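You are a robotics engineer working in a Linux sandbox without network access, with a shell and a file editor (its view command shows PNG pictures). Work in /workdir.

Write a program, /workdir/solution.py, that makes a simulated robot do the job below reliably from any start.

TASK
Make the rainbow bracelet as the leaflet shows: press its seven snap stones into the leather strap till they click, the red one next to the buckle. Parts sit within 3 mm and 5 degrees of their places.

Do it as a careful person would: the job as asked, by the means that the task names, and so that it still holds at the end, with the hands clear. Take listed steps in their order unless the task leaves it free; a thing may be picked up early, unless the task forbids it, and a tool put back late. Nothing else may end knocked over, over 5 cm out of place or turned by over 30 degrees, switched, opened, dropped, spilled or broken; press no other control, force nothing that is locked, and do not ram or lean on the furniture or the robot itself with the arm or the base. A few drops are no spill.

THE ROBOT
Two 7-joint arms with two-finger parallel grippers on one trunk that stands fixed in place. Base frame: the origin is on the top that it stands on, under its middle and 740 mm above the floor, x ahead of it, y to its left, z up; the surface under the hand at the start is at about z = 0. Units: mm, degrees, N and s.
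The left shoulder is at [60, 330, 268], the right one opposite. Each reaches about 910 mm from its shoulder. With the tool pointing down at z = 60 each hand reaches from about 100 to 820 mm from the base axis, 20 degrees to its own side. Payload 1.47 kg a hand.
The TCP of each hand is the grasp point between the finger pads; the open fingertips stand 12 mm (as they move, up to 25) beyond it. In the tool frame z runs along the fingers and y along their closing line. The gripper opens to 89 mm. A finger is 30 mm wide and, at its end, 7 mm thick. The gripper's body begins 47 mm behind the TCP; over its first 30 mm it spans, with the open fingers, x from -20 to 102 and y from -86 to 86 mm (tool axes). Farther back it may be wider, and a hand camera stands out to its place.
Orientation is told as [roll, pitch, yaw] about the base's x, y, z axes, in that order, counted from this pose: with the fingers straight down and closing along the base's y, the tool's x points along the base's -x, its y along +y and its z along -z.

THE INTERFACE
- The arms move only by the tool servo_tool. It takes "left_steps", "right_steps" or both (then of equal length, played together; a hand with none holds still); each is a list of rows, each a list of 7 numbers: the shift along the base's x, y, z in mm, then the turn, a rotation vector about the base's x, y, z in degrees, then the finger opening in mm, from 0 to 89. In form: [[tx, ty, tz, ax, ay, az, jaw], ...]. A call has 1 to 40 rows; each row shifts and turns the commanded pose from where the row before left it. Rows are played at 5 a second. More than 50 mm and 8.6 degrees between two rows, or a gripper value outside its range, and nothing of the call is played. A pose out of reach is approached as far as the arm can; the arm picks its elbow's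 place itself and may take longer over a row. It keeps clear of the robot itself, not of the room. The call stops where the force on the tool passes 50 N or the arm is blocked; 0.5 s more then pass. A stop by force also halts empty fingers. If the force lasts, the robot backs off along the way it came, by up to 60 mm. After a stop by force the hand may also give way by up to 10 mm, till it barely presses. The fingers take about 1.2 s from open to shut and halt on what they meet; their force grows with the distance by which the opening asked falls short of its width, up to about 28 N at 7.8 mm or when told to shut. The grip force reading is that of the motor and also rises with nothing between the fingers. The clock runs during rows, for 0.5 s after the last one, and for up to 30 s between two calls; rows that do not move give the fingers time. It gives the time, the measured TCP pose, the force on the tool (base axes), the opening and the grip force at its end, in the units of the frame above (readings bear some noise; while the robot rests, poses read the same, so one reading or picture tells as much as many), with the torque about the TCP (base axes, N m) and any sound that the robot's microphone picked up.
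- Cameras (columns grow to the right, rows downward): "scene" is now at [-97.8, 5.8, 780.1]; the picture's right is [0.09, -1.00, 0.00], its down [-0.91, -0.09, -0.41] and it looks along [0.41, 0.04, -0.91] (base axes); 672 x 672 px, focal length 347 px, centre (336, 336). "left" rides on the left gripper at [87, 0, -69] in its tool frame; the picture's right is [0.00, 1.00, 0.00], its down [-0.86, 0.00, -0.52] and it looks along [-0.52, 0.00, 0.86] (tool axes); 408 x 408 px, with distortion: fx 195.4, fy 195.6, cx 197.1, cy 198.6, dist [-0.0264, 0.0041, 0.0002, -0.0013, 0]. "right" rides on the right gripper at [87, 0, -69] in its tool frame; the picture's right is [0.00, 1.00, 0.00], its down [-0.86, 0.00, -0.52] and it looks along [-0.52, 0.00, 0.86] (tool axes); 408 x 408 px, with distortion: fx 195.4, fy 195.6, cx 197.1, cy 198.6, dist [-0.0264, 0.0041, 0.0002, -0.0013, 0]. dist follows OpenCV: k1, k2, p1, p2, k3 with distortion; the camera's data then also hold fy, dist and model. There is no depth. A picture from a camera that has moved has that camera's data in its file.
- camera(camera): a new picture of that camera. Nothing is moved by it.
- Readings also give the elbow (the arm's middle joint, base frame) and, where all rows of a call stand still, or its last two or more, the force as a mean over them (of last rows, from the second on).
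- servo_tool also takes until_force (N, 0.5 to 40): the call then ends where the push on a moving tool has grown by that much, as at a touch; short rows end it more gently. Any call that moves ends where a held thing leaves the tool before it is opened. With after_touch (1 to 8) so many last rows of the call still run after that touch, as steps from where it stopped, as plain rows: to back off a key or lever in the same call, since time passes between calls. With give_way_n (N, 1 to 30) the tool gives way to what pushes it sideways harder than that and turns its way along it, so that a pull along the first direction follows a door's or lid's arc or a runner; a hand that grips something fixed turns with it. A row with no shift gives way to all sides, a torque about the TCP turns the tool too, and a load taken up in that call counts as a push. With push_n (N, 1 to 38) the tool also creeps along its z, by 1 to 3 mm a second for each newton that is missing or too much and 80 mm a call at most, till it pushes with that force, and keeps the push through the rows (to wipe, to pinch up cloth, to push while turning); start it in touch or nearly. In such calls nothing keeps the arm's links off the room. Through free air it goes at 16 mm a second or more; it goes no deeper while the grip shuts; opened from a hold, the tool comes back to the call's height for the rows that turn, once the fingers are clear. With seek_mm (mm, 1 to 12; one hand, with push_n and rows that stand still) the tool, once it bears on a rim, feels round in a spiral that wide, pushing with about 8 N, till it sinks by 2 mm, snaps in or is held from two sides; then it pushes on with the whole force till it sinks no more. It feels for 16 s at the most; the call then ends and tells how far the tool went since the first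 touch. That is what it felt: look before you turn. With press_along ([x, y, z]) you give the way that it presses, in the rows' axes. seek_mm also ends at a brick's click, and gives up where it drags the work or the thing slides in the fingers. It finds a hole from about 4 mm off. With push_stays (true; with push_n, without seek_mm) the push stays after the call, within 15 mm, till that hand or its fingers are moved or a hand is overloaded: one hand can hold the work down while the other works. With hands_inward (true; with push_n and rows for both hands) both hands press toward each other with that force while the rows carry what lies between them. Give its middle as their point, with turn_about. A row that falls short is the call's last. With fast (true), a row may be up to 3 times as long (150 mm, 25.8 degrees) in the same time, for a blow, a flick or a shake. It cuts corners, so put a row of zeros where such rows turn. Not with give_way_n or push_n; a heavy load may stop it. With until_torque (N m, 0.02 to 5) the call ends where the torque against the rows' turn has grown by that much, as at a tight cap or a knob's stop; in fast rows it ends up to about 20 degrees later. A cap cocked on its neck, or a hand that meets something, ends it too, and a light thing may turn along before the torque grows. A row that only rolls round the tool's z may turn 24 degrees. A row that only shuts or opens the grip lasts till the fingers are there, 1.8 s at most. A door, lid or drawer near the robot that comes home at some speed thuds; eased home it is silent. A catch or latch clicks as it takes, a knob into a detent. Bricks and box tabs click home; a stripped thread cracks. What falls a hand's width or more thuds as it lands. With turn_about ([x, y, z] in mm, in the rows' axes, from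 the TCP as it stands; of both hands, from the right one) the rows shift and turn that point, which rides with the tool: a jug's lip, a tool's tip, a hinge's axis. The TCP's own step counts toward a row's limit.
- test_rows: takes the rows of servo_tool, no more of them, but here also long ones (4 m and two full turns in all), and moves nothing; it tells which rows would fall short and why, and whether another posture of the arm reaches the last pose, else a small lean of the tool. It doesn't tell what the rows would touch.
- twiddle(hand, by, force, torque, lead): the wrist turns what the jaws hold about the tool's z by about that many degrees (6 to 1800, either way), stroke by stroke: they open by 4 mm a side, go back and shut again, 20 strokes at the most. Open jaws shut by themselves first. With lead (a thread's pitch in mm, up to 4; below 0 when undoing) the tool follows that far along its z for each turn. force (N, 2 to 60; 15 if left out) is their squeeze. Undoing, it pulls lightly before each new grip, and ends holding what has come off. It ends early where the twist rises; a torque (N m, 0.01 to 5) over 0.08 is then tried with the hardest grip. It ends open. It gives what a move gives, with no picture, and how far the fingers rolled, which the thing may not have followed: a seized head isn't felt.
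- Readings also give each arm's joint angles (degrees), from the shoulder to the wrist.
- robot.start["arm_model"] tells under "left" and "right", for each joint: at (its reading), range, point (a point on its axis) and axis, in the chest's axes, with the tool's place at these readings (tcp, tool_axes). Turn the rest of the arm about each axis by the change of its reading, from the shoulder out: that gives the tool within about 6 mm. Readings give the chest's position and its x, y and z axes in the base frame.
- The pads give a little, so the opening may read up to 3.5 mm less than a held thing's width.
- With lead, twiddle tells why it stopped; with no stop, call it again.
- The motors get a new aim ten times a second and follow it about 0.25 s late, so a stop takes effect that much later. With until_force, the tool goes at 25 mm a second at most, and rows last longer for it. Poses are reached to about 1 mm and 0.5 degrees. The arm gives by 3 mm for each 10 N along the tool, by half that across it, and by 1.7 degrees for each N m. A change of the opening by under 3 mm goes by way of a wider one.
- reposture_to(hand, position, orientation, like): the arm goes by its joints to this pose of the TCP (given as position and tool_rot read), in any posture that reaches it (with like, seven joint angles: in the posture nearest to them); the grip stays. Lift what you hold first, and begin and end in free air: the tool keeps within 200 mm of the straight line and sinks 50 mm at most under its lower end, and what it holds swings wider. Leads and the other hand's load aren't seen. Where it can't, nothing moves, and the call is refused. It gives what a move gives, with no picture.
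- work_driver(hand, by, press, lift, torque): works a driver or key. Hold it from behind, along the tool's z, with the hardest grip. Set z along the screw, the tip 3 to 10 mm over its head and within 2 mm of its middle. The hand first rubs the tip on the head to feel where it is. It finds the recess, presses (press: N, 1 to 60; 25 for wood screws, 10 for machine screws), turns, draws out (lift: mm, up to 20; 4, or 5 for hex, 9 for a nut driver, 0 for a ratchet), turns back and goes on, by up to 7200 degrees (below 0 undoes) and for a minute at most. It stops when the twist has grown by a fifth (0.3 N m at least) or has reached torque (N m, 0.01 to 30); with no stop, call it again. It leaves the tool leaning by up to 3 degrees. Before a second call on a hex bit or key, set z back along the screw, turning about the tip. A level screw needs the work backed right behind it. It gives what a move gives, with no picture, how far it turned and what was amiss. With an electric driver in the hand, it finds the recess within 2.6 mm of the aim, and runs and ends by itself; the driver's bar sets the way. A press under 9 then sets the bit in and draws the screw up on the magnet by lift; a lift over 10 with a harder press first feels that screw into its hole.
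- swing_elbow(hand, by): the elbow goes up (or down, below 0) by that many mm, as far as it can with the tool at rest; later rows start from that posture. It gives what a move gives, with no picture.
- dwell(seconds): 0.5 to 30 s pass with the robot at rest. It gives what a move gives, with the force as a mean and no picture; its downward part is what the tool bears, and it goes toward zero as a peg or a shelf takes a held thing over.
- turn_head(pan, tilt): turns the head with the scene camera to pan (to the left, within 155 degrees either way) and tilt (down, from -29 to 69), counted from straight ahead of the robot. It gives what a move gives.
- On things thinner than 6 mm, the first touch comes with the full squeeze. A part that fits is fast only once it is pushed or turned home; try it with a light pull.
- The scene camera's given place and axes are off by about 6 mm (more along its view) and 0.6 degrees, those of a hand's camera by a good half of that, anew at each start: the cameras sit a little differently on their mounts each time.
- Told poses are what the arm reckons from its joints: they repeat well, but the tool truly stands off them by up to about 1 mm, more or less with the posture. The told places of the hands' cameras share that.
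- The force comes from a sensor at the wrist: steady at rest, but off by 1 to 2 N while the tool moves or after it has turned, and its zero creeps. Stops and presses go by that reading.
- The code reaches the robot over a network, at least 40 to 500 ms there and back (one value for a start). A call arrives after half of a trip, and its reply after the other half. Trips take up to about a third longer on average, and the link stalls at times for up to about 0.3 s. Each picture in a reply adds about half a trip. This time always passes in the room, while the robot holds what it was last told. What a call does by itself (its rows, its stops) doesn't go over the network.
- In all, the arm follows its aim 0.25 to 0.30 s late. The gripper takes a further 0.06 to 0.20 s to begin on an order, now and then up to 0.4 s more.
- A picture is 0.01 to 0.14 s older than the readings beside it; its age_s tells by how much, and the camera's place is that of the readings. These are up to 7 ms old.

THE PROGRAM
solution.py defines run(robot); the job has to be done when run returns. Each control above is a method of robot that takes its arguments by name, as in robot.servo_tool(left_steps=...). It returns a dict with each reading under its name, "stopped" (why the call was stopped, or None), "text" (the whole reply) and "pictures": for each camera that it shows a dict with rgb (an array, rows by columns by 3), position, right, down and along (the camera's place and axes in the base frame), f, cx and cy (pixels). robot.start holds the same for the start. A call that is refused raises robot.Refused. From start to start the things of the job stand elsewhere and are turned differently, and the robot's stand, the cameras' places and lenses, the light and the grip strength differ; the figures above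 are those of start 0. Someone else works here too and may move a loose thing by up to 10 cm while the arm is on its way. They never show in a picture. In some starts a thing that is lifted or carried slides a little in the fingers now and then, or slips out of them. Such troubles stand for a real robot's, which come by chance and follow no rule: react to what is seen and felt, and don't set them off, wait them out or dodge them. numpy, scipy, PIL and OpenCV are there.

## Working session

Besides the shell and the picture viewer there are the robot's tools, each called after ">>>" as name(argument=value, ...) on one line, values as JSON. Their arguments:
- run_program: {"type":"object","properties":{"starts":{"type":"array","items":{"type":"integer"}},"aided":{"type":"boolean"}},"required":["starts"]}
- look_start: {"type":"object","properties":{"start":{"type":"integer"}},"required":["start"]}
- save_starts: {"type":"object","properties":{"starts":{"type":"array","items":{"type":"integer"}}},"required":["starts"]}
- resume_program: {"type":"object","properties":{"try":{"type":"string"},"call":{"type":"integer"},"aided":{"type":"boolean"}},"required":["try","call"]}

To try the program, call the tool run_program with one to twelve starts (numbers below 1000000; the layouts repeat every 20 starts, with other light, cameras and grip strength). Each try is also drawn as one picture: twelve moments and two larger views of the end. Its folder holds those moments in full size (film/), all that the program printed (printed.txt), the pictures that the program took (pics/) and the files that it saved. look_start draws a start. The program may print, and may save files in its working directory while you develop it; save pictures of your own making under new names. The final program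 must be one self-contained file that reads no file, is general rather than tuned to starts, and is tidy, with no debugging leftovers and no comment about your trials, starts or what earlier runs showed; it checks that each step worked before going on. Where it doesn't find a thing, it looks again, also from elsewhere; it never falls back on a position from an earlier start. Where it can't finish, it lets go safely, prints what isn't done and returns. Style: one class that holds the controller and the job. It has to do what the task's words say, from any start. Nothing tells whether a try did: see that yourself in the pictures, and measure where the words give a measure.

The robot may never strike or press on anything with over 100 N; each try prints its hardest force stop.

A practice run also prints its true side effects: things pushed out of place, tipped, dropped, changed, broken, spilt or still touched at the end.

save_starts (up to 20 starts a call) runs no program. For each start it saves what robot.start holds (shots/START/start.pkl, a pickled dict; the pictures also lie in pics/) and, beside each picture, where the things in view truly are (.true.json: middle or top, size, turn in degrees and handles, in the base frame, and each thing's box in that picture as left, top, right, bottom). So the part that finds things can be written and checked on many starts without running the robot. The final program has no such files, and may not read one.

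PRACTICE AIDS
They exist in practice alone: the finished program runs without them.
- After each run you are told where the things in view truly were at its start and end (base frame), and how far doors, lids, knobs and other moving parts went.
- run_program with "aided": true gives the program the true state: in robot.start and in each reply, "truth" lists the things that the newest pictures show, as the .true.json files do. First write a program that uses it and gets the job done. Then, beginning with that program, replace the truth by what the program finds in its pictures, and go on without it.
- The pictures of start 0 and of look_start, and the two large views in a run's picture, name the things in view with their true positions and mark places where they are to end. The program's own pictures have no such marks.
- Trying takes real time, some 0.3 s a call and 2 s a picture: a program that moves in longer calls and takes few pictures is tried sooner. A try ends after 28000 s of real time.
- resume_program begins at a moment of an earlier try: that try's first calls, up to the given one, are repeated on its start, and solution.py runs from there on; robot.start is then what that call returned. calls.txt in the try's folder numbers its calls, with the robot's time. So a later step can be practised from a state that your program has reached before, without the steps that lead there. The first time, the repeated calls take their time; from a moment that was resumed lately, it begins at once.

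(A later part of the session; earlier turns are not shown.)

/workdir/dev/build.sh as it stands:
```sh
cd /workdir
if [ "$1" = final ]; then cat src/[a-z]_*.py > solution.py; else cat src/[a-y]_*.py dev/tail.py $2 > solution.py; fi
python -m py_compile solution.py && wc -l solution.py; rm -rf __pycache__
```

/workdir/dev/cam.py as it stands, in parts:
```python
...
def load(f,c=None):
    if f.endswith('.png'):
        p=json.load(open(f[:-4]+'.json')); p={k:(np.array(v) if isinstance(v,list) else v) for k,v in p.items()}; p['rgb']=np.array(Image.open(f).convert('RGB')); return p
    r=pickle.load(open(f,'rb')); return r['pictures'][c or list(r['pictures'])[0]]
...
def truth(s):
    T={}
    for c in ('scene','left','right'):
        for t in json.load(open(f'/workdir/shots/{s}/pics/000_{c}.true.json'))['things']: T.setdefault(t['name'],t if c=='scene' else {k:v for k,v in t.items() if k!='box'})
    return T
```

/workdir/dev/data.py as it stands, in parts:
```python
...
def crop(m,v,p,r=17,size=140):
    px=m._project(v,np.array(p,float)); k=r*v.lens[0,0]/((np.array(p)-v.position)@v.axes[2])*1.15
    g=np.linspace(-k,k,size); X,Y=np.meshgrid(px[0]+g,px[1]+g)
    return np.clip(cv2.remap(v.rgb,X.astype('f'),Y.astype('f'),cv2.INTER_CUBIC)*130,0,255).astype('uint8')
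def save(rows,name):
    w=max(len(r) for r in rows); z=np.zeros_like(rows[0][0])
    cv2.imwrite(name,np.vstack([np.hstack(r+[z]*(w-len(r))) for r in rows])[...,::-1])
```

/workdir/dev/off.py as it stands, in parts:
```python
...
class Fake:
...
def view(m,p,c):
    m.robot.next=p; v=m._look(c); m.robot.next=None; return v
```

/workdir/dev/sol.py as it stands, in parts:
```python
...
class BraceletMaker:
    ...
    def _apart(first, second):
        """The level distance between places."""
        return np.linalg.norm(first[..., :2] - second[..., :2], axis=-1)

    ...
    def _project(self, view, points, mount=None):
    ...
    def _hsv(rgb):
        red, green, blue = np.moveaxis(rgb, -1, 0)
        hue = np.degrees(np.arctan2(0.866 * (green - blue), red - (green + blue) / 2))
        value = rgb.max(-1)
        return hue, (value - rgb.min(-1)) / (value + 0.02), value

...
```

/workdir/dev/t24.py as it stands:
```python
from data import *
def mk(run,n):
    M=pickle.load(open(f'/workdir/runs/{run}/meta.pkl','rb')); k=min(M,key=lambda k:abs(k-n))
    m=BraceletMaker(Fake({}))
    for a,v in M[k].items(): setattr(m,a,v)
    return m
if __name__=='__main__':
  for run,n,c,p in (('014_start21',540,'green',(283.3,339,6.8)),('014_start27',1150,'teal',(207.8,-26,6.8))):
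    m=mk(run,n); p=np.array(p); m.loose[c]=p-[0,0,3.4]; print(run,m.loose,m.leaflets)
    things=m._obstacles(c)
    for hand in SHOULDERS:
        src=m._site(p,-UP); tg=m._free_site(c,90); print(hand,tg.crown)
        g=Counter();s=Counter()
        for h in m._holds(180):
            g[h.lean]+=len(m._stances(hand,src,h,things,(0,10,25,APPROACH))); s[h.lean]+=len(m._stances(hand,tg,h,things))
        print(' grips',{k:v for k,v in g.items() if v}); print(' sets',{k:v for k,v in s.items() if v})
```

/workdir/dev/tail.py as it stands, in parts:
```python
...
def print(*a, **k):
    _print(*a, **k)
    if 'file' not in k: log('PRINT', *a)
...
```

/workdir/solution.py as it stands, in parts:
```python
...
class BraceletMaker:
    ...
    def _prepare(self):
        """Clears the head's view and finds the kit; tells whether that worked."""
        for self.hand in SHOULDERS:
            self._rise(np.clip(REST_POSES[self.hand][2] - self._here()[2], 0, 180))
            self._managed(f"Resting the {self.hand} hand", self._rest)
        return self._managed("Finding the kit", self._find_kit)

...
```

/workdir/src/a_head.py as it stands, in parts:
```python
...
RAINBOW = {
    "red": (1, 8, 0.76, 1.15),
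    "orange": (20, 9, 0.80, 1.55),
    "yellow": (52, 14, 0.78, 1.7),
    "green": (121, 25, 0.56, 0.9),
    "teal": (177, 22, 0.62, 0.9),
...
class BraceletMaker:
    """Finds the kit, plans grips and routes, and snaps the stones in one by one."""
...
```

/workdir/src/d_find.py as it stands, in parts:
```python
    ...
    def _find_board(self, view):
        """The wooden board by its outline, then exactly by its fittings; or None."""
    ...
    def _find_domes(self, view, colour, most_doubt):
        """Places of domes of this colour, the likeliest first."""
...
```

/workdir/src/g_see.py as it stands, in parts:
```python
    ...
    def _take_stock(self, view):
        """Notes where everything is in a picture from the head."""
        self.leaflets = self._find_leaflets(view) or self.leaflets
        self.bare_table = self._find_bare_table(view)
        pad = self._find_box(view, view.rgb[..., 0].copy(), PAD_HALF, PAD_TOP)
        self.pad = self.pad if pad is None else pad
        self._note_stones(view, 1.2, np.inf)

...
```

>>> run_program(starts=[1080,2181,3282,4383,5484,6585,7686,8787,9888,10989])

```text
start 1080: the program ran to its end; ended at 599 s after 406 calls; force stops 0; side effects: none; picture: runs/027_start1080/film.png
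truly, at the start (base frame, mm): red snap stone middle [291.0, -59.0, 8.0], turned -24.0 degrees; orange snap stone middle [391.0, 86.0, 8.0], turned 98.0 degrees; yellow snap stone middle [243.0, 92.0, 8.0], turned 73.0 degrees; green snap stone middle [259.0, 319.0, 8.0], turned -37.0 degrees; teal snap stone middle [345.0, -10.0, 12.0], turned -90.0 degrees; blue snap stone middle [323.0, 226.0, 9.0], turned 145.0 degrees; purple snap stone middle [226.0, 38.0, 8.0], turned 127.0 degrees; leaflet middle [519.0, 90.0, 133.0], turned -90.0 degrees; black snap stone middle [345.0, 40.0, 12.0], turned -90.0 degrees; white snap stone middle [345.0, 140.0, 12.0], turned -90.0 degrees; letter l punch middle [343.0, -318.0, 16.0], turned 90.0 degrees; pink snap stone middle [295.0, 140.0, 12.0], turned -90.0 degrees; letter k punch middle [287.0, -318.0, 16.0], turned -90.0 degrees; snap display pad middle [320.0, 90.0, 4.0], turned -90.0 degrees; star punch middle [343.0, -369.0, 16.0], turned -96.0 degrees; letter v punch middle [287.0, -369.0, 16.0], turned 90.0 degrees
truly, at the end (base frame, mm): red snap stone middle [175.0, 165.0, 26.0], turned -25.0 degrees; orange snap stone middle [175.0, 140.0, 26.0], turned -171.0 degrees; yellow snap stone middle [175.0, 115.0, 26.0], turned 75.0 degrees; green snap stone middle [175.0, 90.0, 26.0], turned -99.0 degrees; teal snap stone middle [345.0, -10.0, 12.0], turned -90.0 degrees; blue snap stone middle [175.0, 40.0, 26.0], turned 139.0 degrees; purple snap stone middle [175.0, 15.0, 26.0], turned 35.0 degrees; heart punch middle [287.0, -420.0, 16.0], turned -86.0 degrees; letter v punch middle [287.0, -369.0, 16.0], turned 90.0 degrees; letter t punch middle [343.0, -420.0, 16.0], turned 0.0 degrees; star punch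 middle [343.0, -369.0, 16.0], turned -96.0 degrees; letter u punch middle [287.0, -471.0, 16.0], turned 0.0 degrees; letter y punch middle [343.0, -471.0, 16.0], turned 93.0 degrees; letter k punch middle [287.0, -318.0, 16.0], turned -90.0 degrees; type tray middle [315.0, -420.0, 6.0], turned -90.0 degrees; letter l punch middle [343.0, -318.0, 16.0], turned 90.0 degrees
Moving the teal stone: no grip reaches it
Moving the teal stone: no grip reaches it
Moving the teal stone: no grip reaches it
Moving the teal stone: no grip reaches it
Moving the teal stone: no grip reaches it
Moving the teal stone: no grip reaches it
Moving the teal stone: no grip reaches it
Moving the teal stone: no grip reaches it
Moving the teal stone: no grip reaches it
Moving the teal stone: no grip reaches it
Moving the teal stone: no grip reaches it
Moving the teal stone: no grip reaches it
Moving the teal stone: no grip reaches it
Moving the teal stone: no grip reaches it
Moving the teal stone: no grip reaches it
Moving the teal stone: no grip reaches it
Moving the teal stone: no grip reaches it
Moving the teal stone: no grip reaches it
Moving the teal stone: no grip reaches it
Moving the teal stone: no grip reaches it
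Not snapped in: teal.

start 2181: the program ran to its end; ended at 312 s after 239 calls; force stops 0; side effects: none; picture: runs/027_start2181/film.png
truly, at the start (base frame, mm): red snap stone middle [255.0, 14.0, 8.0], turned 118.0 degrees; orange snap stone middle [345.0, 140.0, 12.0], turned -90.0 degrees; yellow snap stone middle [259.0, 142.0, 8.0], turned -112.0 degrees; green snap stone middle [274.0, 322.0, 8.0], turned 130.0 degrees; teal snap stone middle [366.0, -58.0, 8.0], turned -96.0 degrees; blue snap stone middle [234.0, 212.0, 8.0], turned 146.0 degrees; purple snap stone middle [233.0, 71.0, 8.0], turned -51.0 degrees; leaflet middle [517.0, 134.0, 133.0], turned -90.0 degrees; white snap stone middle [345.0, 190.0, 12.0], turned -90.0 degrees; pink snap stone middle [295.0, 190.0, 12.0], turned -90.0 degrees; snap display pad middle [320.0, 140.0, 4.0], turned -90.0 degrees; black snap stone middle [345.0, 90.0, 12.0], turned -90.0 degrees; letter l punch middle [343.0, -268.0, 16.0], turned 90.0 degrees; letter k punch middle [287.0, -268.0, 16.0], turned -90.0 degrees; star punch middle [343.0, -319.0, 16.0], turned -96.0 degrees; letter v punch middle [287.0, -319.0, 16.0], turned 90.0 degrees
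truly, at the end (base frame, mm): red snap stone middle [175.0, 215.0, 26.0], turned 118.0 degrees; orange snap stone middle [175.0, 190.0, 26.0], turned -90.0 degrees; yellow snap stone middle [175.0, 165.0, 26.0], turned -44.0 degrees; green snap stone middle [175.0, 140.0, 26.0], turned 40.0 degrees; teal snap stone middle [175.0, 115.0, 26.0], turned -103.0 degrees; blue snap stone middle [175.0, 90.0, 26.0], turned 56.0 degrees; purple snap stone middle [175.0, 65.0, 26.0], turned -141.0 degrees; letter u punch middle [287.0, -421.0, 16.0], turned 0.0 degrees; heart punch middle [287.0, -370.0, 16.0], turned -86.0 degrees; letter y punch middle [343.0, -421.0, 16.0], turned 93.0 degrees; letter t punch middle [343.0, -370.0, 16.0], turned 0.0 degrees; letter v punch middle [287.0, -319.0, 16.0], turned 90.0 degrees; star punch middle [343.0, -319.0, 16.0], turned -96.0 degrees; type tray middle [315.0, -370.0, 6.0], turned -90.0 degrees; leaflet middle [519.0, -460.0, 133.0], turned -90.0 degrees; letter k punch middle [287.0, -268.0, 16.0], turned -90.0 degrees
All seven stones are snapped in.

start 3282: the program ran to its end; ended at 345 s after 303 calls; force stops 0; side effects: none; picture: runs/027_start3282/film.png
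truly, at the start (base frame, mm): red snap stone middle [338.0, -25.0, 8.0], turned 115.0 degrees; orange snap stone middle [498.0, 74.0, 8.0], turned -98.0 degrees; yellow snap stone middle [395.0, 90.0, 12.0], turned -90.0 degrees; green snap stone middle [409.0, 313.0, 8.0], turned 86.0 degrees; teal snap stone middle [470.0, -76.0, 8.0], turned 42.0 degrees; blue snap stone middle [324.0, 208.0, 8.0], turned -160.0 degrees; purple snap stone middle [322.0, 50.0, 8.0], turned 51.0 degrees; pink snap stone middle [395.0, 140.0, 12.0], turned -90.0 degrees; white snap stone middle [445.0, 140.0, 12.0], turned -90.0 degrees; snap display pad middle [420.0, 90.0, 4.0], turned -90.0 degrees; letter l punch middle [443.0, -318.0, 16.0], turned 90.0 degrees; letter k punch middle [387.0, -318.0, 16.0], turned -90.0 degrees; black snap stone middle [445.0, 40.0, 12.0], turned -90.0 degrees; leaflet middle [619.0, 90.0, 133.0], turned -90.0 degrees; star punch middle [443.0, -369.0, 16.0], turned -96.0 degrees; letter v punch middle [387.0, -369.0, 16.0], turned 90.0 degrees
truly, at the end (base frame, mm): red snap stone middle [275.0, 165.0, 26.0], turned 115.0 degrees; orange snap stone middle [275.0, 140.0, 26.0], turned -31.0 degrees; yellow snap stone middle [275.0, 115.0, 26.0], turned -90.0 degrees; green snap stone middle [275.0, 90.0, 26.0], turned 71.0 degrees; teal snap stone middle [275.0, 65.0, 26.0], turned 42.0 degrees; blue snap stone middle [275.0, 40.0, 26.0], turned 110.0 degrees; purple snap stone middle [275.0, 15.0, 26.0], turned -39.0 degrees; heart punch middle [387.0, -420.0, 16.0], turned -86.0 degrees; letter v punch middle [387.0, -369.0, 16.0], turned 90.0 degrees; letter u punch middle [387.0, -471.0, 16.0], turned 0.0 degrees; letter k punch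 middle [387.0, -318.0, 16.0], turned -90.0 degrees; type holder middle [270.0, -510.0, 16.0], turned -90.0 degrees; letter t punch middle [443.0, -420.0, 16.0], turned 0.0 degrees; star punch middle [443.0, -369.0, 16.0], turned -96.0 degrees; type tray middle [415.0, -420.0, 6.0], turned -90.0 degrees; letter y punch middle [443.0, -471.0, 16.0], turned 93.0 degrees
All seven stones are snapped in.

start 4383: the program ran to its end; ended at 391 s after 301 calls; force stops 0; side effects: none; picture: runs/027_start4383/film.png
truly, at the start (base frame, mm): red snap stone middle [195.0, -60.0, 12.0], turned -90.0 degrees; orange snap stone middle [293.0, -20.0, 8.0], turned 157.0 degrees; yellow snap stone middle [132.0, 99.0, 8.0], turned -141.0 degrees; green snap stone middle [264.0, 226.0, 8.0], turned 8.0 degrees; teal snap stone middle [245.0, -60.0, 12.0], turned -90.0 degrees; blue snap stone middle [126.0, 151.0, 8.0], turned -39.0 degrees; purple snap stone middle [140.0, -82.0, 8.0], turned 11.0 degrees; leaflet middle [421.0, 21.0, 133.0], turned -90.0 degrees; white snap stone middle [245.0, 90.0, 12.0], turned -90.0 degrees; pink snap stone middle [195.0, 90.0, 12.0], turned -90.0 degrees; snap display pad middle [220.0, 40.0, 4.0], turned -90.0 degrees; letter l punch middle [243.0, -368.0, 16.0], turned 90.0 degrees; black snap stone middle [245.0, -10.0, 12.0], turned -90.0 degrees; star punch middle [243.0, -419.0, 16.0], turned -96.0 degrees; letter k punch middle [187.0, -368.0, 16.0], turned -90.0 degrees; leaflet middle [419.0, -560.0, 133.0], turned -90.0 degrees
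truly, at the end (base frame, mm): red snap stone middle [75.0, 115.0, 26.0], turned -90.0 degrees; orange snap stone middle [75.0, 90.0, 26.0], turned 75.0 degrees; yellow snap stone middle [75.0, 65.0, 26.0], turned -51.0 degrees; green snap stone middle [75.0, 40.0, 26.0], turned 15.0 degrees; teal snap stone middle [75.0, 15.0, 26.0], turned -75.0 degrees; blue snap stone middle [75.0, -10.0, 26.0], turned -107.0 degrees; purple snap stone middle [75.0, -35.0, 26.0], turned 101.0 degrees; leaflet middle [419.0, -560.0, 133.0], turned -90.0 degrees; star punch middle [243.0, -419.0, 16.0], turned -96.0 degrees; letter l punch middle [243.0, -368.0, 16.0], turned 90.0 degrees; letter t punch middle [243.0, -470.0, 16.0], turned 0.0 degrees; letter v punch middle [187.0, -419.0, 16.0], turned 90.0 degrees; letter k punch middle [187.0, -368.0, 16.0], turned -90.0 degrees; heart punch middle [187.0, -470.0, 16.0], turned -86.0 degrees; letter y punch middle [243.0, -521.0, 16.0], turned 93.0 degrees; type tray middle [215.0, -470.0, 6.0], turned -90.0 degrees
All seven stones are snapped in.

start 5484: the program ran to its end; ended at 319 s after 248 calls; force stops 0; side effects: none; picture: runs/027_start5484/film.png
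truly, at the start (base frame, mm): red snap stone middle [293.0, -78.0, 8.0], turned -3.0 degrees; orange snap stone middle [444.0, 65.0, 8.0], turned 9.0 degrees; yellow snap stone middle [345.0, 90.0, 12.0], turned -90.0 degrees; green snap stone middle [424.0, 248.0, 8.0], turned -88.0 degrees; teal snap stone middle [395.0, -10.0, 12.0], turned -90.0 degrees; blue snap stone middle [324.0, 289.0, 8.0], turned -111.0 degrees; purple snap stone middle [291.0, 39.0, 8.0], turned -144.0 degrees; letter l punch middle [393.0, -318.0, 16.0], turned 90.0 degrees; letter k punch middle [337.0, -318.0, 16.0], turned -90.0 degrees; star punch middle [393.0, -369.0, 16.0], turned -96.0 degrees; letter v punch middle [337.0, -369.0, 16.0], turned 90.0 degrees; black snap stone middle [395.0, 40.0, 12.0], turned -90.0 degrees; white snap stone middle [395.0, 140.0, 12.0], turned -90.0 degrees; pink snap stone middle [345.0, 140.0, 12.0], turned -90.0 degrees; leaflet middle [569.0, 90.0, 133.0], turned -90.0 degrees; letter t punch middle [393.0, -420.0, 16.0], turned 0.0 degrees
truly, at the end (base frame, mm): red snap stone middle [225.0, 165.0, 26.0], turned -11.0 degrees; orange snap stone middle [225.0, 140.0, 26.0], turned -74.0 degrees; yellow snap stone middle [225.0, 115.0, 26.0], turned -90.0 degrees; green snap stone middle [225.0, 90.0, 26.0], turned -80.0 degrees; teal snap stone middle [225.0, 65.0, 26.0], turned -103.0 degrees; blue snap stone middle [225.0, 40.0, 26.0], turned -125.0 degrees; purple snap stone middle [225.0, 15.0, 26.0], turned 126.0 degrees; heart punch middle [337.0, -420.0, 16.0], turned -86.0 degrees; letter v punch middle [337.0, -369.0, 16.0], turned 90.0 degrees; letter u punch middle [337.0, -471.0, 16.0], turned 0.0 degrees; letter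 k punch middle [337.0, -318.0, 16.0], turned -90.0 degrees; letter t punch middle [393.0, -420.0, 16.0], turned 0.0 degrees; star punch middle [393.0, -369.0, 16.0], turned -96.0 degrees; type tray middle [365.0, -420.0, 6.0], turned -90.0 degrees; letter y punch middle [393.0, -471.0, 16.0], turned 93.0 degrees; letter l punch middle [393.0, -318.0, 16.0], turned 90.0 degrees
All seven stones are snapped in.

start 6585: the program ran to its end; ended at 414 s after 266 calls; force stops 0; side effects: none; picture: runs/027_start6585/film.png
truly, at the start (base frame, mm): red snap stone middle [345.0, -60.0, 12.0], turned -90.0 degrees; orange snap stone middle [434.0, 37.0, 8.0], turned -87.0 degrees; yellow snap stone middle [345.0, 40.0, 12.0], turned -90.0 degrees; green snap stone middle [378.0, 220.0, 8.0], turned 89.0 degrees; teal snap stone middle [425.0, -133.0, 8.0], turned -5.0 degrees; blue snap stone middle [337.0, 202.0, 8.0], turned 158.0 degrees; purple snap stone middle [279.0, -40.0, 8.0], turned -51.0 degrees; leaflet middle [571.0, 17.0, 133.0], turned -89.0 degrees; white snap stone middle [395.0, 90.0, 12.0], turned -90.0 degrees; pink snap stone middle [345.0, 90.0, 12.0], turned -90.0 degrees; black snap stone middle [395.0, -10.0, 12.0], turned -90.0 degrees; snap display pad middle [370.0, 40.0, 4.0], turned -90.0 degrees; letter l punch middle [393.0, -368.0, 16.0], turned 90.0 degrees; letter k punch middle [337.0, -368.0, 16.0], turned -90.0 degrees; star punch middle [393.0, -419.0, 16.0], turned -96.0 degrees; letter v punch middle [337.0, -419.0, 16.0], turned 90.0 degrees
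truly, at the end (base frame, mm): red snap stone middle [225.0, 115.0, 26.0], turned -89.0 degrees; orange snap stone middle [225.0, 90.0, 26.0], turned -177.0 degrees; yellow snap stone middle [225.0, 65.0, 26.0], turned -89.0 degrees; green snap stone middle [225.0, 40.0, 26.0], turned -111.0 degrees; teal snap stone middle [225.0, 15.0, 26.0], turned -5.0 degrees; blue snap stone middle [225.0, -10.0, 26.0], turned 158.0 degrees; purple snap stone middle [225.0, -35.0, 26.0], turned -142.0 degrees; letter v punch middle [337.0, -419.0, 16.0], turned 90.0 degrees; letter k punch middle [337.0, -368.0, 16.0], turned -90.0 degrees; heart punch middle [337.0, -470.0, 16.0], turned -86.0 degrees; star punch middle [393.0, -419.0, 16.0], turned -96.0 degrees; letter l punch middle [393.0, -368.0, 16.0], turned 90.0 degrees; letter t punch middle [393.0, -470.0, 16.0], turned 0.0 degrees; letter u punch middle [337.0, -521.0, 16.0], turned 0.0 degrees; type tray middle [365.0, -470.0, 6.0], turned -90.0 degrees; letter y punch middle [393.0, -521.0, 16.0], turned 93.0 degrees
All seven stones are snapped in.

start 7686: the program ran to its end; ended at 324 s after 290 calls; force stops 0; side effects: none; picture: runs/027_start7686/film.png
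truly, at the start (base frame, mm): red snap stone middle [248.0, -96.0, 8.0], turned -97.0 degrees; orange snap stone middle [393.0, 70.0, 8.0], turned -94.0 degrees; yellow snap stone middle [295.0, 40.0, 12.0], turned -90.0 degrees; green snap stone middle [319.0, 291.0, 8.0], turned 139.0 degrees; teal snap stone middle [297.0, -114.0, 8.0], turned -140.0 degrees; blue snap stone middle [291.0, 208.0, 8.0], turned 51.0 degrees; purple snap stone middle [295.0, -10.0, 12.0], turned -90.0 degrees; leaflet middle [519.0, 40.0, 133.0], turned -90.0 degrees; white snap stone middle [345.0, 90.0, 12.0], turned -90.0 degrees; pink snap stone middle [295.0, 90.0, 12.0], turned -90.0 degrees; snap display pad middle [320.0, 40.0, 4.0], turned -90.0 degrees; black snap stone middle [345.0, -10.0, 12.0], turned -90.0 degrees; letter l punch middle [343.0, -368.0, 16.0], turned 90.0 degrees; letter k punch middle [287.0, -368.0, 16.0], turned -90.0 degrees; star punch middle [343.0, -419.0, 16.0], turned -96.0 degrees; letter v punch middle [287.0, -419.0, 16.0], turned 90.0 degrees
truly, at the end (base frame, mm): red snap stone middle [175.0, 115.0, 26.0], turned -97.0 degrees; orange snap stone middle [175.0, 90.0, 26.0], turned -176.0 degrees; yellow snap stone middle [175.0, 65.0, 26.0], turned -98.0 degrees; green snap stone middle [175.0, 40.0, 26.0], turned 123.0 degrees; teal snap stone middle [175.0, 15.0, 26.0], turned -146.0 degrees; blue snap stone middle [175.0, -10.0, 26.0], turned 52.0 degrees; purple snap stone middle [175.0, -35.0, 26.0], turned -90.0 degrees; letter v punch middle [287.0, -419.0, 16.0], turned 90.0 degrees; letter k punch middle [287.0, -368.0, 16.0], turned -90.0 degrees; star punch middle [343.0, -419.0, 16.0], turned -96.0 degrees; letter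 l punch middle [343.0, -368.0, 16.0], turned 90.0 degrees; heart punch middle [287.0, -470.0, 16.0], turned -86.0 degrees; letter t punch middle [343.0, -470.0, 16.0], turned 0.0 degrees; type tray middle [315.0, -470.0, 6.0], turned -90.0 degrees; letter u punch middle [287.0, -521.0, 16.0], turned 0.0 degrees; letter y punch middle [343.0, -521.0, 16.0], turned 93.0 degrees
Moving the teal stone: the fingers didn't close on its rim
All seven stones are snapped in.

start 8787: the program ran to its end; ended at 359 s after 297 calls; force stops 0; side effects: none; picture: runs/027_start8787/film.png
truly, at the start (base frame, mm): red snap stone middle [107.0, -180.0, 8.0], turned 169.0 degrees; orange snap stone middle [333.0, 28.0, 9.0], turned 36.0 degrees; yellow snap stone middle [251.0, 40.0, 12.0], turned -88.0 degrees; green snap stone middle [212.0, 219.0, 8.0], turned 151.0 degrees; teal snap stone middle [253.0, -142.0, 8.0], turned -130.0 degrees; blue snap stone middle [249.0, 176.0, 9.0], turned 25.0 degrees; purple snap stone middle [189.0, 27.0, 8.0], turned -62.0 degrees; leaflet middle [471.0, 76.0, 133.0], turned -92.0 degrees; leaflet middle [469.0, -560.0, 133.0], turned -90.0 degrees; letter l punch middle [293.0, -368.0, 16.0], turned 90.0 degrees; star punch middle [293.0, -419.0, 16.0], turned -96.0 degrees; letter t punch middle [293.0, -470.0, 16.0], turned 0.0 degrees; letter y punch middle [293.0, -521.0, 16.0], turned 93.0 degrees; white snap stone middle [299.0, 92.0, 12.0], turned -88.0 degrees; type tray middle [265.0, -470.0, 6.0], turned -90.0 degrees; black snap stone middle [303.0, -8.0, 12.0], turned -88.0 degrees
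truly, at the end (base frame, mm): red snap stone middle [125.0, 115.0, 26.0], turned -176.0 degrees; orange snap stone middle [125.0, 90.0, 26.0], turned 15.0 degrees; yellow snap stone middle [125.0, 65.0, 26.0], turned -80.0 degrees; green snap stone middle [125.0, 40.0, 26.0], turned -104.0 degrees; teal snap stone middle [125.0, 15.0, 26.0], turned -122.0 degrees; blue snap stone middle [125.0, -10.0, 26.0], turned 25.0 degrees; purple snap stone middle [125.0, -35.0, 26.0], turned 22.0 degrees; star punch middle [293.0, -419.0, 16.0], turned -96.0 degrees; letter l punch middle [293.0, -368.0, 16.0], turned 90.0 degrees; letter v punch middle [237.0, -419.0, 16.0], turned 90.0 degrees; letter k punch middle [237.0, -368.0, 16.0], turned -90.0 degrees; letter t punch middle [293.0, -470.0, 16.0], turned 0.0 degrees; heart punch middle [237.0, -470.0, 16.0], turned -86.0 degrees; leaflet middle [469.0, -560.0, 133.0], turned -90.0 degrees; type tray middle [265.0, -470.0, 6.0], turned -90.0 degrees; letter y punch middle [293.0, -521.0, 16.0], turned 93.0 degrees
All seven stones are snapped in.

start 9888: the program ran to its end; ended at 368 s after 246 calls; force stops 0; side effects: none; picture: runs/027_start9888/film.png
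truly, at the start (base frame, mm): red snap stone middle [241.0, -138.0, 8.0], turned -81.0 degrees; orange snap stone middle [434.0, 49.0, 8.0], turned -169.0 degrees; yellow snap stone middle [290.0, 81.0, 8.0], turned -98.0 degrees; green snap stone middle [366.0, 259.0, 8.0], turned 109.0 degrees; teal snap stone middle [301.0, -190.0, 8.0], turned -72.0 degrees; blue snap stone middle [301.0, 219.0, 8.0], turned 86.0 degrees; purple snap stone middle [275.0, -33.0, 8.0], turned 22.0 degrees; leaflet middle [571.0, -36.0, 133.0], turned -88.0 degrees; white snap stone middle [395.0, 90.0, 12.0], turned -90.0 degrees; pink snap stone middle [345.0, 90.0, 12.0], turned -90.0 degrees; snap display pad middle [370.0, 40.0, 4.0], turned -90.0 degrees; black snap stone middle [395.0, -10.0, 12.0], turned -90.0 degrees; letter l punch middle [393.0, -368.0, 16.0], turned 90.0 degrees; letter k punch middle [337.0, -368.0, 16.0], turned -90.0 degrees; star punch middle [393.0, -419.0, 16.0], turned -96.0 degrees; letter v punch middle [337.0, -419.0, 16.0], turned 90.0 degrees
truly, at the end (base frame, mm): red snap stone middle [225.0, 115.0, 26.0], turned -80.0 degrees; orange snap stone middle [225.0, 90.0, 26.0], turned 109.0 degrees; yellow snap stone middle [225.0, 65.0, 26.0], turned 171.0 degrees; green snap stone middle [225.0, 40.0, 26.0], turned 87.0 degrees; teal snap stone middle [225.0, 15.0, 26.0], turned 78.0 degrees; blue snap stone middle [225.0, -10.0, 26.0], turned 63.0 degrees; purple snap stone middle [225.0, -35.0, 26.0], turned -68.0 degrees; letter v punch middle [337.0, -419.0, 16.0], turned 90.0 degrees; letter k punch middle [337.0, -368.0, 16.0], turned -90.0 degrees; heart punch middle [337.0, -470.0, 16.0], turned -86.0 degrees; star punch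 middle [393.0, -419.0, 16.0], turned -96.0 degrees; letter l punch middle [393.0, -368.0, 16.0], turned 90.0 degrees; letter t punch middle [393.0, -470.0, 16.0], turned 0.0 degrees; letter u punch middle [337.0, -521.0, 16.0], turned 0.0 degrees; type tray middle [365.0, -470.0, 6.0], turned -90.0 degrees; letter y punch middle [393.0, -521.0, 16.0], turned 93.0 degrees
All seven stones are snapped in.

start 10989: the program ran to its end; ended at 332 s after 244 calls; force stops 0; side effects: none; picture: runs/027_start10989/film.png
truly, at the start (base frame, mm): red snap stone middle [206.0, -54.0, 8.0], turned -113.0 degrees; orange snap stone middle [395.0, 171.0, 8.0], turned -169.0 degrees; yellow snap stone middle [115.0, 128.0, 8.0], turned -134.0 degrees; green snap stone middle [287.0, 402.0, 8.0], turned -74.0 degrees; teal snap stone middle [332.0, 4.0, 9.0], turned -107.0 degrees; purple snap stone middle [295.0, 90.0, 12.0], turned -90.0 degrees; leaflet middle [520.0, 118.0, 133.0], turned -91.0 degrees; black snap stone middle [345.0, 90.0, 12.0], turned -90.0 degrees; letter l punch middle [343.0, -268.0, 16.0], turned 90.0 degrees; letter k punch middle [287.0, -268.0, 16.0], turned -90.0 degrees; snap display pad middle [320.0, 140.0, 4.0], turned -90.0 degrees; star punch middle [343.0, -319.0, 16.0], turned -96.0 degrees; white snap stone middle [345.0, 190.0, 12.0], turned -90.0 degrees; pink snap stone middle [295.0, 190.0, 12.0], turned -90.0 degrees; letter v punch middle [287.0, -319.0, 16.0], turned 90.0 degrees; letter t punch middle [343.0, -370.0, 16.0], turned 0.0 degrees
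truly, at the end (base frame, mm): red snap stone middle [175.0, 215.0, 26.0], turned -113.0 degrees; orange snap stone middle [175.0, 190.0, 26.0], turned -95.0 degrees; yellow snap stone middle [175.0, 165.0, 26.0], turned 136.0 degrees; green snap stone middle [175.0, 140.0, 26.0], turned -112.0 degrees; teal snap stone middle [175.0, 115.0, 26.0], turned 77.0 degrees; blue snap stone middle [175.0, 90.0, 26.0], turned -85.0 degrees; purple snap stone middle [175.0, 65.0, 26.0], turned -16.0 degrees; letter u punch middle [287.0, -421.0, 16.0], turned 0.0 degrees; heart punch middle [287.0, -370.0, 16.0], turned -86.0 degrees; letter y punch middle [343.0, -421.0, 16.0], turned 93.0 degrees; letter t punch middle [343.0, -370.0, 16.0], turned 0.0 degrees; letter v punch middle [287.0, -319.0, 16.0], turned 90.0 degrees; star punch middle [343.0, -319.0, 16.0], turned -96.0 degrees; type tray middle [315.0, -370.0, 6.0], turned -90.0 degrees; leaflet middle [519.0, -460.0, 133.0], turned -90.0 degrees; letter k punch middle [287.0, -268.0, 16.0], turned -90.0 degrees
All seven stones are snapped in.
```

```bash
cd /workdir && cp solution.py dev/final_027.py; ls runs/027_start1080/pics | grep scene.png | tr '\n' ' '; cat > dev/exp7.py <<'E'

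class Dev(Dev):
    def make(s): s._prepare(); print(s.loose, '\nspares', s.spares)
E
bash dev/build.sh dev dev/exp7.py; cat dev/data.py dev/off.py; python - <<'E'
from PIL import Image
import glob
f=sorted(glob.glob('runs/027_start1080/pics/*scene.png'))[1]
Image.open(f).crop((170,200,450,440)).resize((1120,960),Image.BICUBIC).save('dev/v1080.png')
E
```

```text
000_scene.png 011_scene.png 1275 solution.py
from off import *
import os,re
def cases(pattern):
    """(run, colour, truth, [(meta, file)]) for each measurement of a stone"""
    out=[]
    for d in sorted(glob.glob('/workdir/runs/'+pattern)):
        M=pickle.load(open(d+'/meta.pkl','rb')); files=sorted([f for f in glob.glob(d+'/pics/*.png') if '/000_' not in f],key=lambda f:int(f.split('/')[-1].split('_')[0]))
        F=dict(zip(sorted(M),files)); cur=None; last=[]
        for l in open(d+'/log.txt'):
            m=re.match(r'  #(\d+) camera',l)
            if m: last.append(int(m[1]))
            if l.startswith('FIT'):
                _,c,n=l.split()[:3]
                if n=='2' or cur is None:
                    cur=Record(run=d.split('/')[-1],colour=c,truth=M[last[-1]]['T'].get(c),ns=last[-int(n):],M=M,F=F); out.append(cur)
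                else: cur.ns.append(last[-1])
    return [c for c in out if all(n in c.F for n in c.ns)]
def setup(c,n):
    m=BraceletMaker(Fake({})); 
    for k,v in c.M[n].items(): setattr(m,k,v)
    f=c.F[n]; return m,view(m,load(f),f.split('_')[-1][:-4])
def datas(pattern='012_*'):
    out=[]
    for d in sorted(glob.glob('/workdir/runs/'+pattern)):
        M=pickle.load(open(d+'/meta.pkl','rb')); files=sorted([f for f in glob.glob(d+'/pics/*.png') if '/000_' not in f],key=lambda f:int(f.split('/')[-1].split('_')[0]))
        F=dict(zip(sorted(M),files)); cur=None
        for l in open(d+'/log.txt'):
            if l.startswith(('DROP','INHAND')): cur=None
            if l.startswith('DATA'):
                _,c,n=l.split()[:3]; n=int(n)
                if cur is None or cur.colour!=c: cur=Record(run=d.split('/')[-1],colour=c,ns=[],M=M,F=F); out.append(cur)
                cur.ns.append(n); cur.truth=M[n]['T'][c]
        print(d,len(M),len(files))
    return [c for c in out if all(n in c.F for n in c.ns)]
def crop(m,v,p,r=17,size=140):
    px=m._project(v,np.array(p,float)); k=r*v.lens[0,0]/((np.array(p)-v.position)@v.axes[2])*1.15
    g=np.linspace(-k,k,size); X,Y=np.meshgrid(px[0]+g,px[1]+g)
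    return np.clip(cv2.remap(v.rgb,X.astype('f'),Y.astype('f'),cv2.INTER_CUBIC)*130,0,255).astype('uint8')
def save(rows,name):
    w=max(len(r) for r in rows); z=np.zeros_like(rows[0][0])
    cv2.imwrite(name,np.vstack([np.hstack(r+[z]*(w-len(r))) for r in rows])[...,::-1])
import sys,glob,types,time
sys.path.insert(0,'/workdir/dev')
from cam import *
src=''.join(open(f).read() for f in sorted(glob.glob('/workdir/src/[a-y]_*.py')))
open('/workdir/dev/sol.py','w').write(src)
import sol
from sol import *
np.set_printoptions(suppress=True,precision=2,linewidth=200)
class Fake:
    def __init__(s,start): s.start=start; s.next=None
    def camera(s,camera): return {'pictures':{camera:s.next if s.next is not None else s.start['pictures'][camera]}}
def maker(s):
    return BraceletMaker(Fake(pickle.load(open(f'/workdir/shots/{s}/start.pkl','rb'))))
def view(m,p,c):
    m.robot.next=p; v=m._look(c); m.robot.next=None; return v
```

>>> run_program(starts=[1080], aided=true)

```text
start 1080: the program ran to its end; ended at 63 s after 35 calls; force stops 0; side effects: none; picture: runs/028_start1080/film.png
truly, at the start (base frame, mm): red snap stone middle [291.0, -59.0, 8.0], turned -24.0 degrees; orange snap stone middle [391.0, 86.0, 8.0], turned 98.0 degrees; yellow snap stone middle [243.0, 92.0, 8.0], turned 73.0 degrees; green snap stone middle [259.0, 319.0, 8.0], turned -37.0 degrees; teal snap stone middle [345.0, -10.0, 12.0], turned -90.0 degrees; blue snap stone middle [323.0, 226.0, 9.0], turned 145.0 degrees; purple snap stone middle [226.0, 38.0, 8.0], turned 127.0 degrees; leaflet middle [519.0, 90.0, 133.0], turned -90.0 degrees; black snap stone middle [345.0, 40.0, 12.0], turned -90.0 degrees; white snap stone middle [345.0, 140.0, 12.0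], turned -90.0 degrees; letter l punch middle [343.0, -318.0, 16.0], turned 90.0 degrees; pink snap stone middle [295.0, 140.0, 12.0], turned -90.0 degrees; letter k punch middle [287.0, -318.0, 16.0], turned -90.0 degrees; snap display pad middle [320.0, 90.0, 4.0], turned -90.0 degrees; star punch middle [343.0, -369.0, 16.0], turned -96.0 degrees; letter v punch middle [287.0, -369.0, 16.0], turned 90.0 degrees
truly, at the end (base frame, mm): red snap stone middle [291.0, -59.0, 8.0], turned -24.0 degrees; yellow snap stone middle [243.0, 92.0, 8.0], turned 73.0 degrees; green snap stone middle [259.0, 319.0, 8.0], turned -37.0 degrees; teal snap stone middle [345.0, -10.0, 12.0], turned -90.0 degrees; blue snap stone middle [323.0, 226.0, 9.0], turned 145.0 degrees; purple snap stone middle [226.0, 38.0, 8.0], turned 127.0 degrees; pink snap stone middle [295.0, 140.0, 12.0], turned -90.0 degrees; snap display pad middle [320.0, 90.0, 4.0], turned -90.0 degrees; black snap stone middle [345.0, 40.0, 12.0], turned -90.0 degrees; white snap stone middle [345.0, 140.0, 12.0], turned -90.0 degrees; leaflet middle [519.0, 90.0, 133.0], turned -90.0 degrees; letter k punch middle [287.0, -318.0, 16.0], turned -90.0 degrees; letter l punch middle [343.0, -318.0, 16.0], turned 90.0 degrees
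{'red': array([287.2, -55.6,  12. ]), 'orange': array([385.6,  86.6,  12. ]), 'yellow': array([242.7,  91.5,  12. ]), 'green': array([258.1, 314.6,  12. ]), 'blue': array([320.5, 225.4,  12. ]), 'purple': array([224.4,  40.4,  12. ])} 
spares [array([292.9, 138.6,  13.2]), array([341.4,  -7.6,  13.2]), array([341.8,  41.2,  13.2]), array([334.6, 137.4,  13.2]), array([344.8, 140.9,  13.2])]
clock 62.0 calls 35 pics 7 tests 9
```

View /workdir/dev/v1080.png

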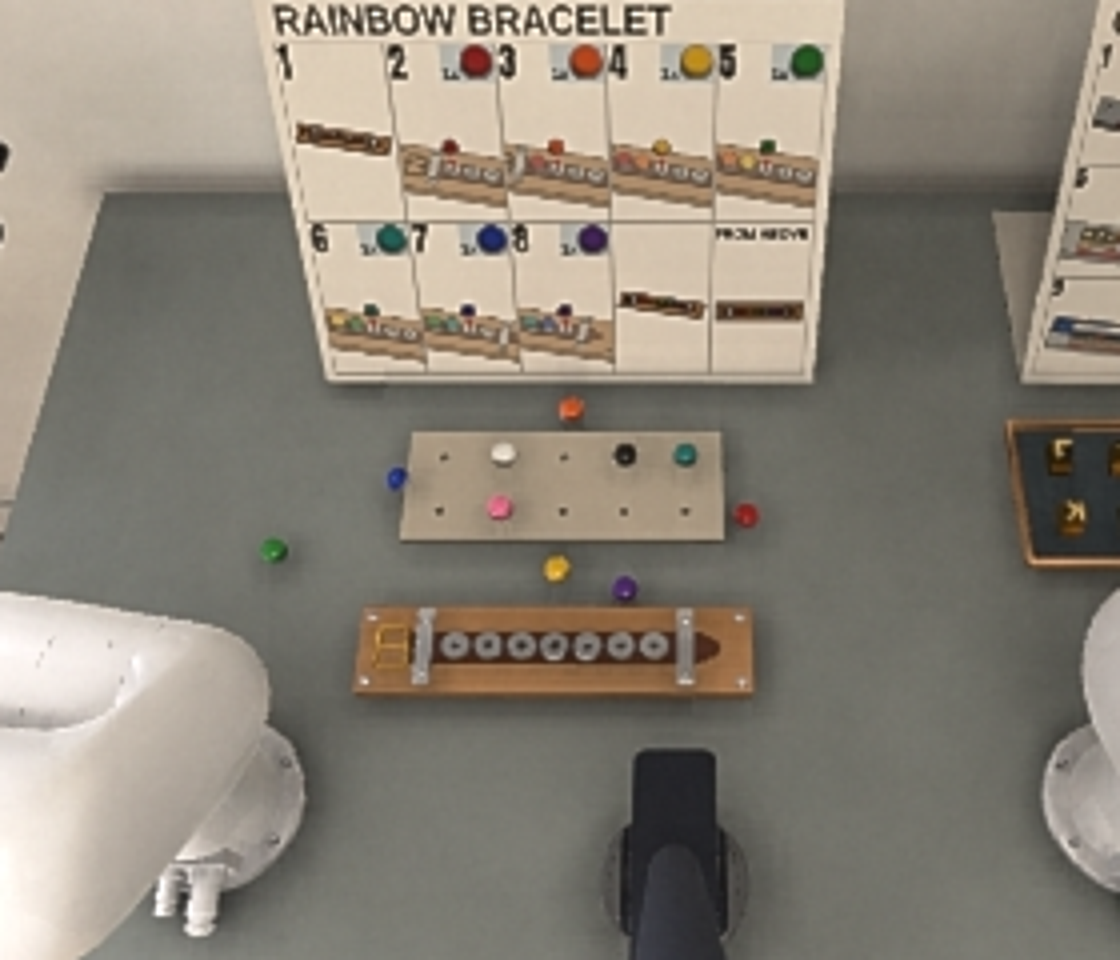

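```bash
cd /workdir/dev && cat cam.py | head -30; ls ../shots | tr '\n' ' '; cat > t41.py <<'E'
from t24 import *
m=mk('028_start1080',100); v=view(m,load('/workdir/runs/027_start1080/pics/011_scene.png'),'scene')
for c,p in (('teal',(345,-10,16)),('green',(259,319,12)),('purple',(226,38,12))):
    px=np.round(m._project(v,np.array(p,float))).astype(int)
    h,s,val=m._hsv(cv2.GaussianBlur(v.rgb,(0,0),0.6)); sl=np.s_[px[1]-5:px[1]+6,px[0]-5:px[0]+6]
    print(c,m._find_domes(v,c,9))
    if c=='teal': print(np.round(h[sl]%360).astype(int)); print(np.round(s[sl]*100).astype(int)); print(np.round(val[sl]*100).astype(int))
print(m.table_colour)
E
OMP_NUM_THREADS=1 python t41.py
```

```text
import numpy as np, cv2, pickle, json
from PIL import Image
def load(f,c=None):
    if f.endswith('.png'):
        p=json.load(open(f[:-4]+'.json')); p={k:(np.array(v) if isinstance(v,list) else v) for k,v in p.items()}; p['rgb']=np.array(Image.open(f).convert('RGB')); return p
    r=pickle.load(open(f,'rb')); return r['pictures'][c or list(r['pictures'])[0]]
def KD(p): return np.array([[p['f'],0,p['cx']],[0,p.get('fy',p['f']),p['cy']],[0,0,1.]]),np.array(p.get('dist',np.zeros(5)),float)
def AX(p): return np.array([p['right'],p['down'],p['along']],float)
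def proj(p,X):
    X=np.asarray(X,float); c=(X-p['position'])@AX(p).T; K,d=KD(p)
    x,y=c[...,0]/c[...,2],c[...,1]/c[...,2]; r=x*x+y*y; g=1+d[0]*r+d[1]*r*r
    return np.stack([K[0,0]*(x*g+2*d[2]*x*y+d[3]*(r+2*x*x))+K[0,2],K[1,1]*(y*g+d[2]*(r+2*y*y)+2*d[3]*x*y)+K[1,2]],-1)
def ray(p,uv):
    K,d=KD(p); n=cv2.undistortPoints(np.asarray(uv,float).reshape(-1,1,2),K,d).reshape(-1,2)
    v=np.c_[n,np.ones(len(n))]@AX(p); return v/np.linalg.norm(v,axis=1)[:,None]
def onz(p,uv,z):
    v=ray(p,uv); return p['position']+v*((z-p['position'][2])/v[:,2])[:,None]
def tri(obs):
    A=np.zeros((3,3));b=np.zeros(3)
    for p,uv in obs:
        v=ray(p,uv)[0];M=np.eye(3)-np.outer(v,v);A+=M;b+=M@p['position']
    X=np.linalg.solve(A,b); return X,[np.round(proj(p,X)-uv,1) for p,uv in obs]
def rect(p,xr,yr,z,s):
    xs=np.arange(xr[1],xr[0],-s);ys=np.arange(yr[1],yr[0],-s)
    X,Y=np.meshgrid(xs,ys,indexing='ij');uv=proj(p,np.stack([X,Y,0*X+z],-1)).astype(np.float32)
    return cv2.remap(p['rgb'],uv[...,0],uv[...,1],cv2.INTER_CUBIC)
def truth(s):
    T={}
    for c in ('scene','left','right'):
        for t in json.load(open(f'/workdir/shots/{s}/pics/000_{c}.true.json'))['things']: T.setdefault(t['name'],t if c=='scene' else {k:v for k,v in t.items() if k!='box'})
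0 1 10 11 12 13 14 15 16 17 18 19 2 20 21 22 23 24 25 26 27 28 29 3 30 31 32 33 34 35 36 37 38 39 4 40 41 42 43 44 45 46 47 48 49 5 50 51 52 53 54 55 56 57 58 59 6 7 8 9 teal []
[[ 46  47  49  51  50  51  51  50  49  48  48]
 [ 42  42  43  45  47  53  57  57  53  47  44]
 [ 42  43  43  44  51  77 106 112  94  66  50]
 [ 44  44  43  49  79 139 159 162 156 126  69]
 [ 44  44  44  57 123 163 172 174 171 159 105]
 [ 44  43  44  64 141 170 175 176 175 165 116]
 [ 43  44  45  59 132 168 175 176 173 158 103]
 [ 43  44  45  50  87 144 162 165 158 125  68]
 [ 43  43  44  44  54  81 106 110  94  63  48]
 [ 42  43  44  45  48  53  55  54  50  45  43]
 [ 43  43  45  46  46  46  44  44  44  42  41]]
[[11 10 11 11 11 11 11 11 11 11 11]
 [14 14 14 14 13 11 11 11 11 12 14]
 [16 16 15 15 12  9  9  9  9 10 12]
 [16 16 15 13  9 14 26 30 24 11  9]
 [16 16 15 10  9 29 48 52 45 25  9]
 [16 15 14  9 14 36 51 54 50 32  9]
 [16 16 14 10 11 32 43 44 43 28 10]
 [16 15 15 12 10 18 32 35 30 13 10]
 [16 15 15 14 11 11 12 12 11 10 13]
 [16 16 16 16 15 12 11 11 11 14 15]
 [16 16 16 16 16 15 14 14 14 16 16]]
[[130 130 131 130 129 127 126 126 126 127 127]
 [132 134 137 136 134 132 130 130 131 133 132]
 [130 131 133 134 131 127 123 119 119 125 129]
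 [130 131 133 133 127 109  93  89  90 103 121]
 [129 130 132 128 118  96  87  88  84  88 113]
 [129 130 131 124 107  93  93  97  88  81 103]
 [129 130 131 122 102  88  95 101  84  76 102]
 [130 130 130 124 104  82  76  73  66  75 107]
 [130 130 129 126 117 105  92  83  86  99 117]
 [133 132 130 127 125 126 124 121 120 120 122]
 [135 134 133 130 128 132 132 130 128 125 124]]
green [array([259.95, 305.58,  12.  ])]
purple [array([226.52,  32.13,  12.  ])]
{'scene': array([112.76, 111.01, 102.32], dtype=float32), 'left': array([118.62, 122.29, 114.5 ], dtype=float32), 'right': array([124.81, 130.75, 123.89], dtype=float32)}
```

>>> save_starts(starts=[200,201,202,203,204,205,206,207,208,209,210,211,212,213,214,215,216,217,218,219])

```text
shots/200: start.pkl, pics/000_scene.true.json, pics/000_right.true.json, pics/000_left.true.json
shots/201: start.pkl, pics/000_scene.true.json, pics/000_right.true.json, pics/000_left.true.json
shots/202: start.pkl, pics/000_scene.true.json, pics/000_right.true.json, pics/000_left.true.json
shots/203: start.pkl, pics/000_scene.true.json, pics/000_right.true.json, pics/000_left.true.json
shots/204: start.pkl, pics/000_scene.true.json, pics/000_right.true.json, pics/000_left.true.json
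shots/205: start.pkl, pics/000_scene.true.json, pics/000_right.true.json, pics/000_left.true.json
shots/206: start.pkl, pics/000_scene.true.json, pics/000_right.true.json, pics/000_left.true.json
shots/207: start.pkl, pics/000_scene.true.json, pics/000_right.true.json, pics/000_left.true.json
shots/208: start.pkl, pics/000_scene.true.json, pics/000_right.true.json, pics/000_left.true.json
shots/209: start.pkl, pics/000_scene.true.json, pics/000_right.true.json, pics/000_left.true.json
shots/210: start.pkl, pics/000_scene.true.json, pics/000_right.true.json, pics/000_left.true.json
shots/211: start.pkl, pics/000_scene.true.json, pics/000_right.true.json, pics/000_left.true.json
shots/212: start.pkl, pics/000_scene.true.json, pics/000_right.true.json, pics/000_left.true.json
shots/213: start.pkl, pics/000_scene.true.json, pics/000_right.true.json, pics/000_left.true.json
shots/214: start.pkl, pics/000_scene.true.json, pics/000_right.true.json, pics/000_left.true.json
shots/215: start.pkl, pics/000_scene.true.json, pics/000_right.true.json, pics/000_left.true.json
shots/216: start.pkl, pics/000_scene.true.json, pics/000_right.true.json, pics/000_left.true.json
shots/217: start.pkl, pics/000_scene.true.json, pics/000_right.true.json, pics/000_left.true.json
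shots/218: start.pkl, pics/000_scene.true.json, pics/000_right.true.json, pics/000_left.true.json
shots/219: start.pkl, pics/000_scene.true.json, pics/000_right.true.json, pics/000_left.true.json
```

```bash
cd /workdir/dev && cat > t42.py <<'E'
from off import *
import os
from multiprocessing import Pool
TR={}
for d in glob.glob('/workdir/shots/*'):
    s=int(d.split('/')[-1])
    for n,t in truth(s).items(): TR.setdefault(s%20,{})[n.split()[0]]=np.array(t['centre'])
def prep(f):
    m=BraceletMaker(Fake({})); v=view(m,load(f),'scene'); m.board=m._find_board(v); m._take_stock(v); m.robot=None
    return f,dict(vars(m))
if __name__=='__main__':
    F={}
    for d in sorted(glob.glob('/workdir/runs/*')):
        if int(d.split('/')[-1][:3])<9: continue
        fs=[f for f in sorted(glob.glob(d+'/pics/0[01]*_scene.png')) if 5<int(f.split('/')[-1][:3])<16]
        if fs: F[int(d.split('start')[1])]=fs[0]
    items=[(s,f) for s,f in F.items()]+[(int(d.split('/')[-1]),d+'/pics/000_scene.png') for d in glob.glob('/workdir/shots/*')]
    C=pickle.load(open('scenes.pkl','rb')) if os.path.exists('scenes.pkl') else {}
    with Pool(2) as P: C.update(P.map(prep,[f for s,f in items if f not in C]))
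    pickle.dump(C,open('scenes.pkl','wb'))
    tot=Counter(); print(len(F),len(items))
    for s,f in sorted(items,key=lambda x:('shots' in x[1],x[0]%20)):
        m=BraceletMaker(Fake({})); vars(m).update(C[f]); m.robot=Fake({}); v=view(m,load(f),'scene'); o=[]; run='runs' in f
        vis=RAINBOW if run else [t['name'].split()[0] for t in json.load(open(f[:-4]+'.true.json'))['things']]
        if run and (m.board is None or m.pad is None or len(m.leaflets)<2): o.append(f'KIT {m.board} {m.pad} {len(m.leaflets)}')
        for c in RAINBOW:
            if c not in vis or c not in TR[s%20]: continue
            t=TR[s%20][c]; P=m._find_domes(v,c,1.2)
            k='miss' if not P else 'ok' if m._apart(P[0],t)<30 else 'wrong'
            tot[run,k]+=1
            if k!='ok': o.append(f'{c} {k} {t[:2].astype(int)}'+(f'{P[0][:2].astype(int)}' if P else ''))
        if o and (run or len(sys.argv)>1): print('run' if run else 'shot',s,*o)
    print(tot)
E
OMP_NUM_THREADS=1 python t42.py
```

```text
66 146
run 1080 teal miss [345 -10]
run 3282 red miss [338 -25]
run 9 blue miss [187 374]
run 29 teal miss [332   4] blue miss [187 374]
run 69 blue miss [187 374]
run 10989 blue miss [187 374]
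run 33 green miss [181 351]
run 73 green miss [181 351]
Counter({(False, 'ok'): 553, (True, 'ok'): 453, (True, 'miss'): 9, (False, 'miss'): 6})
```

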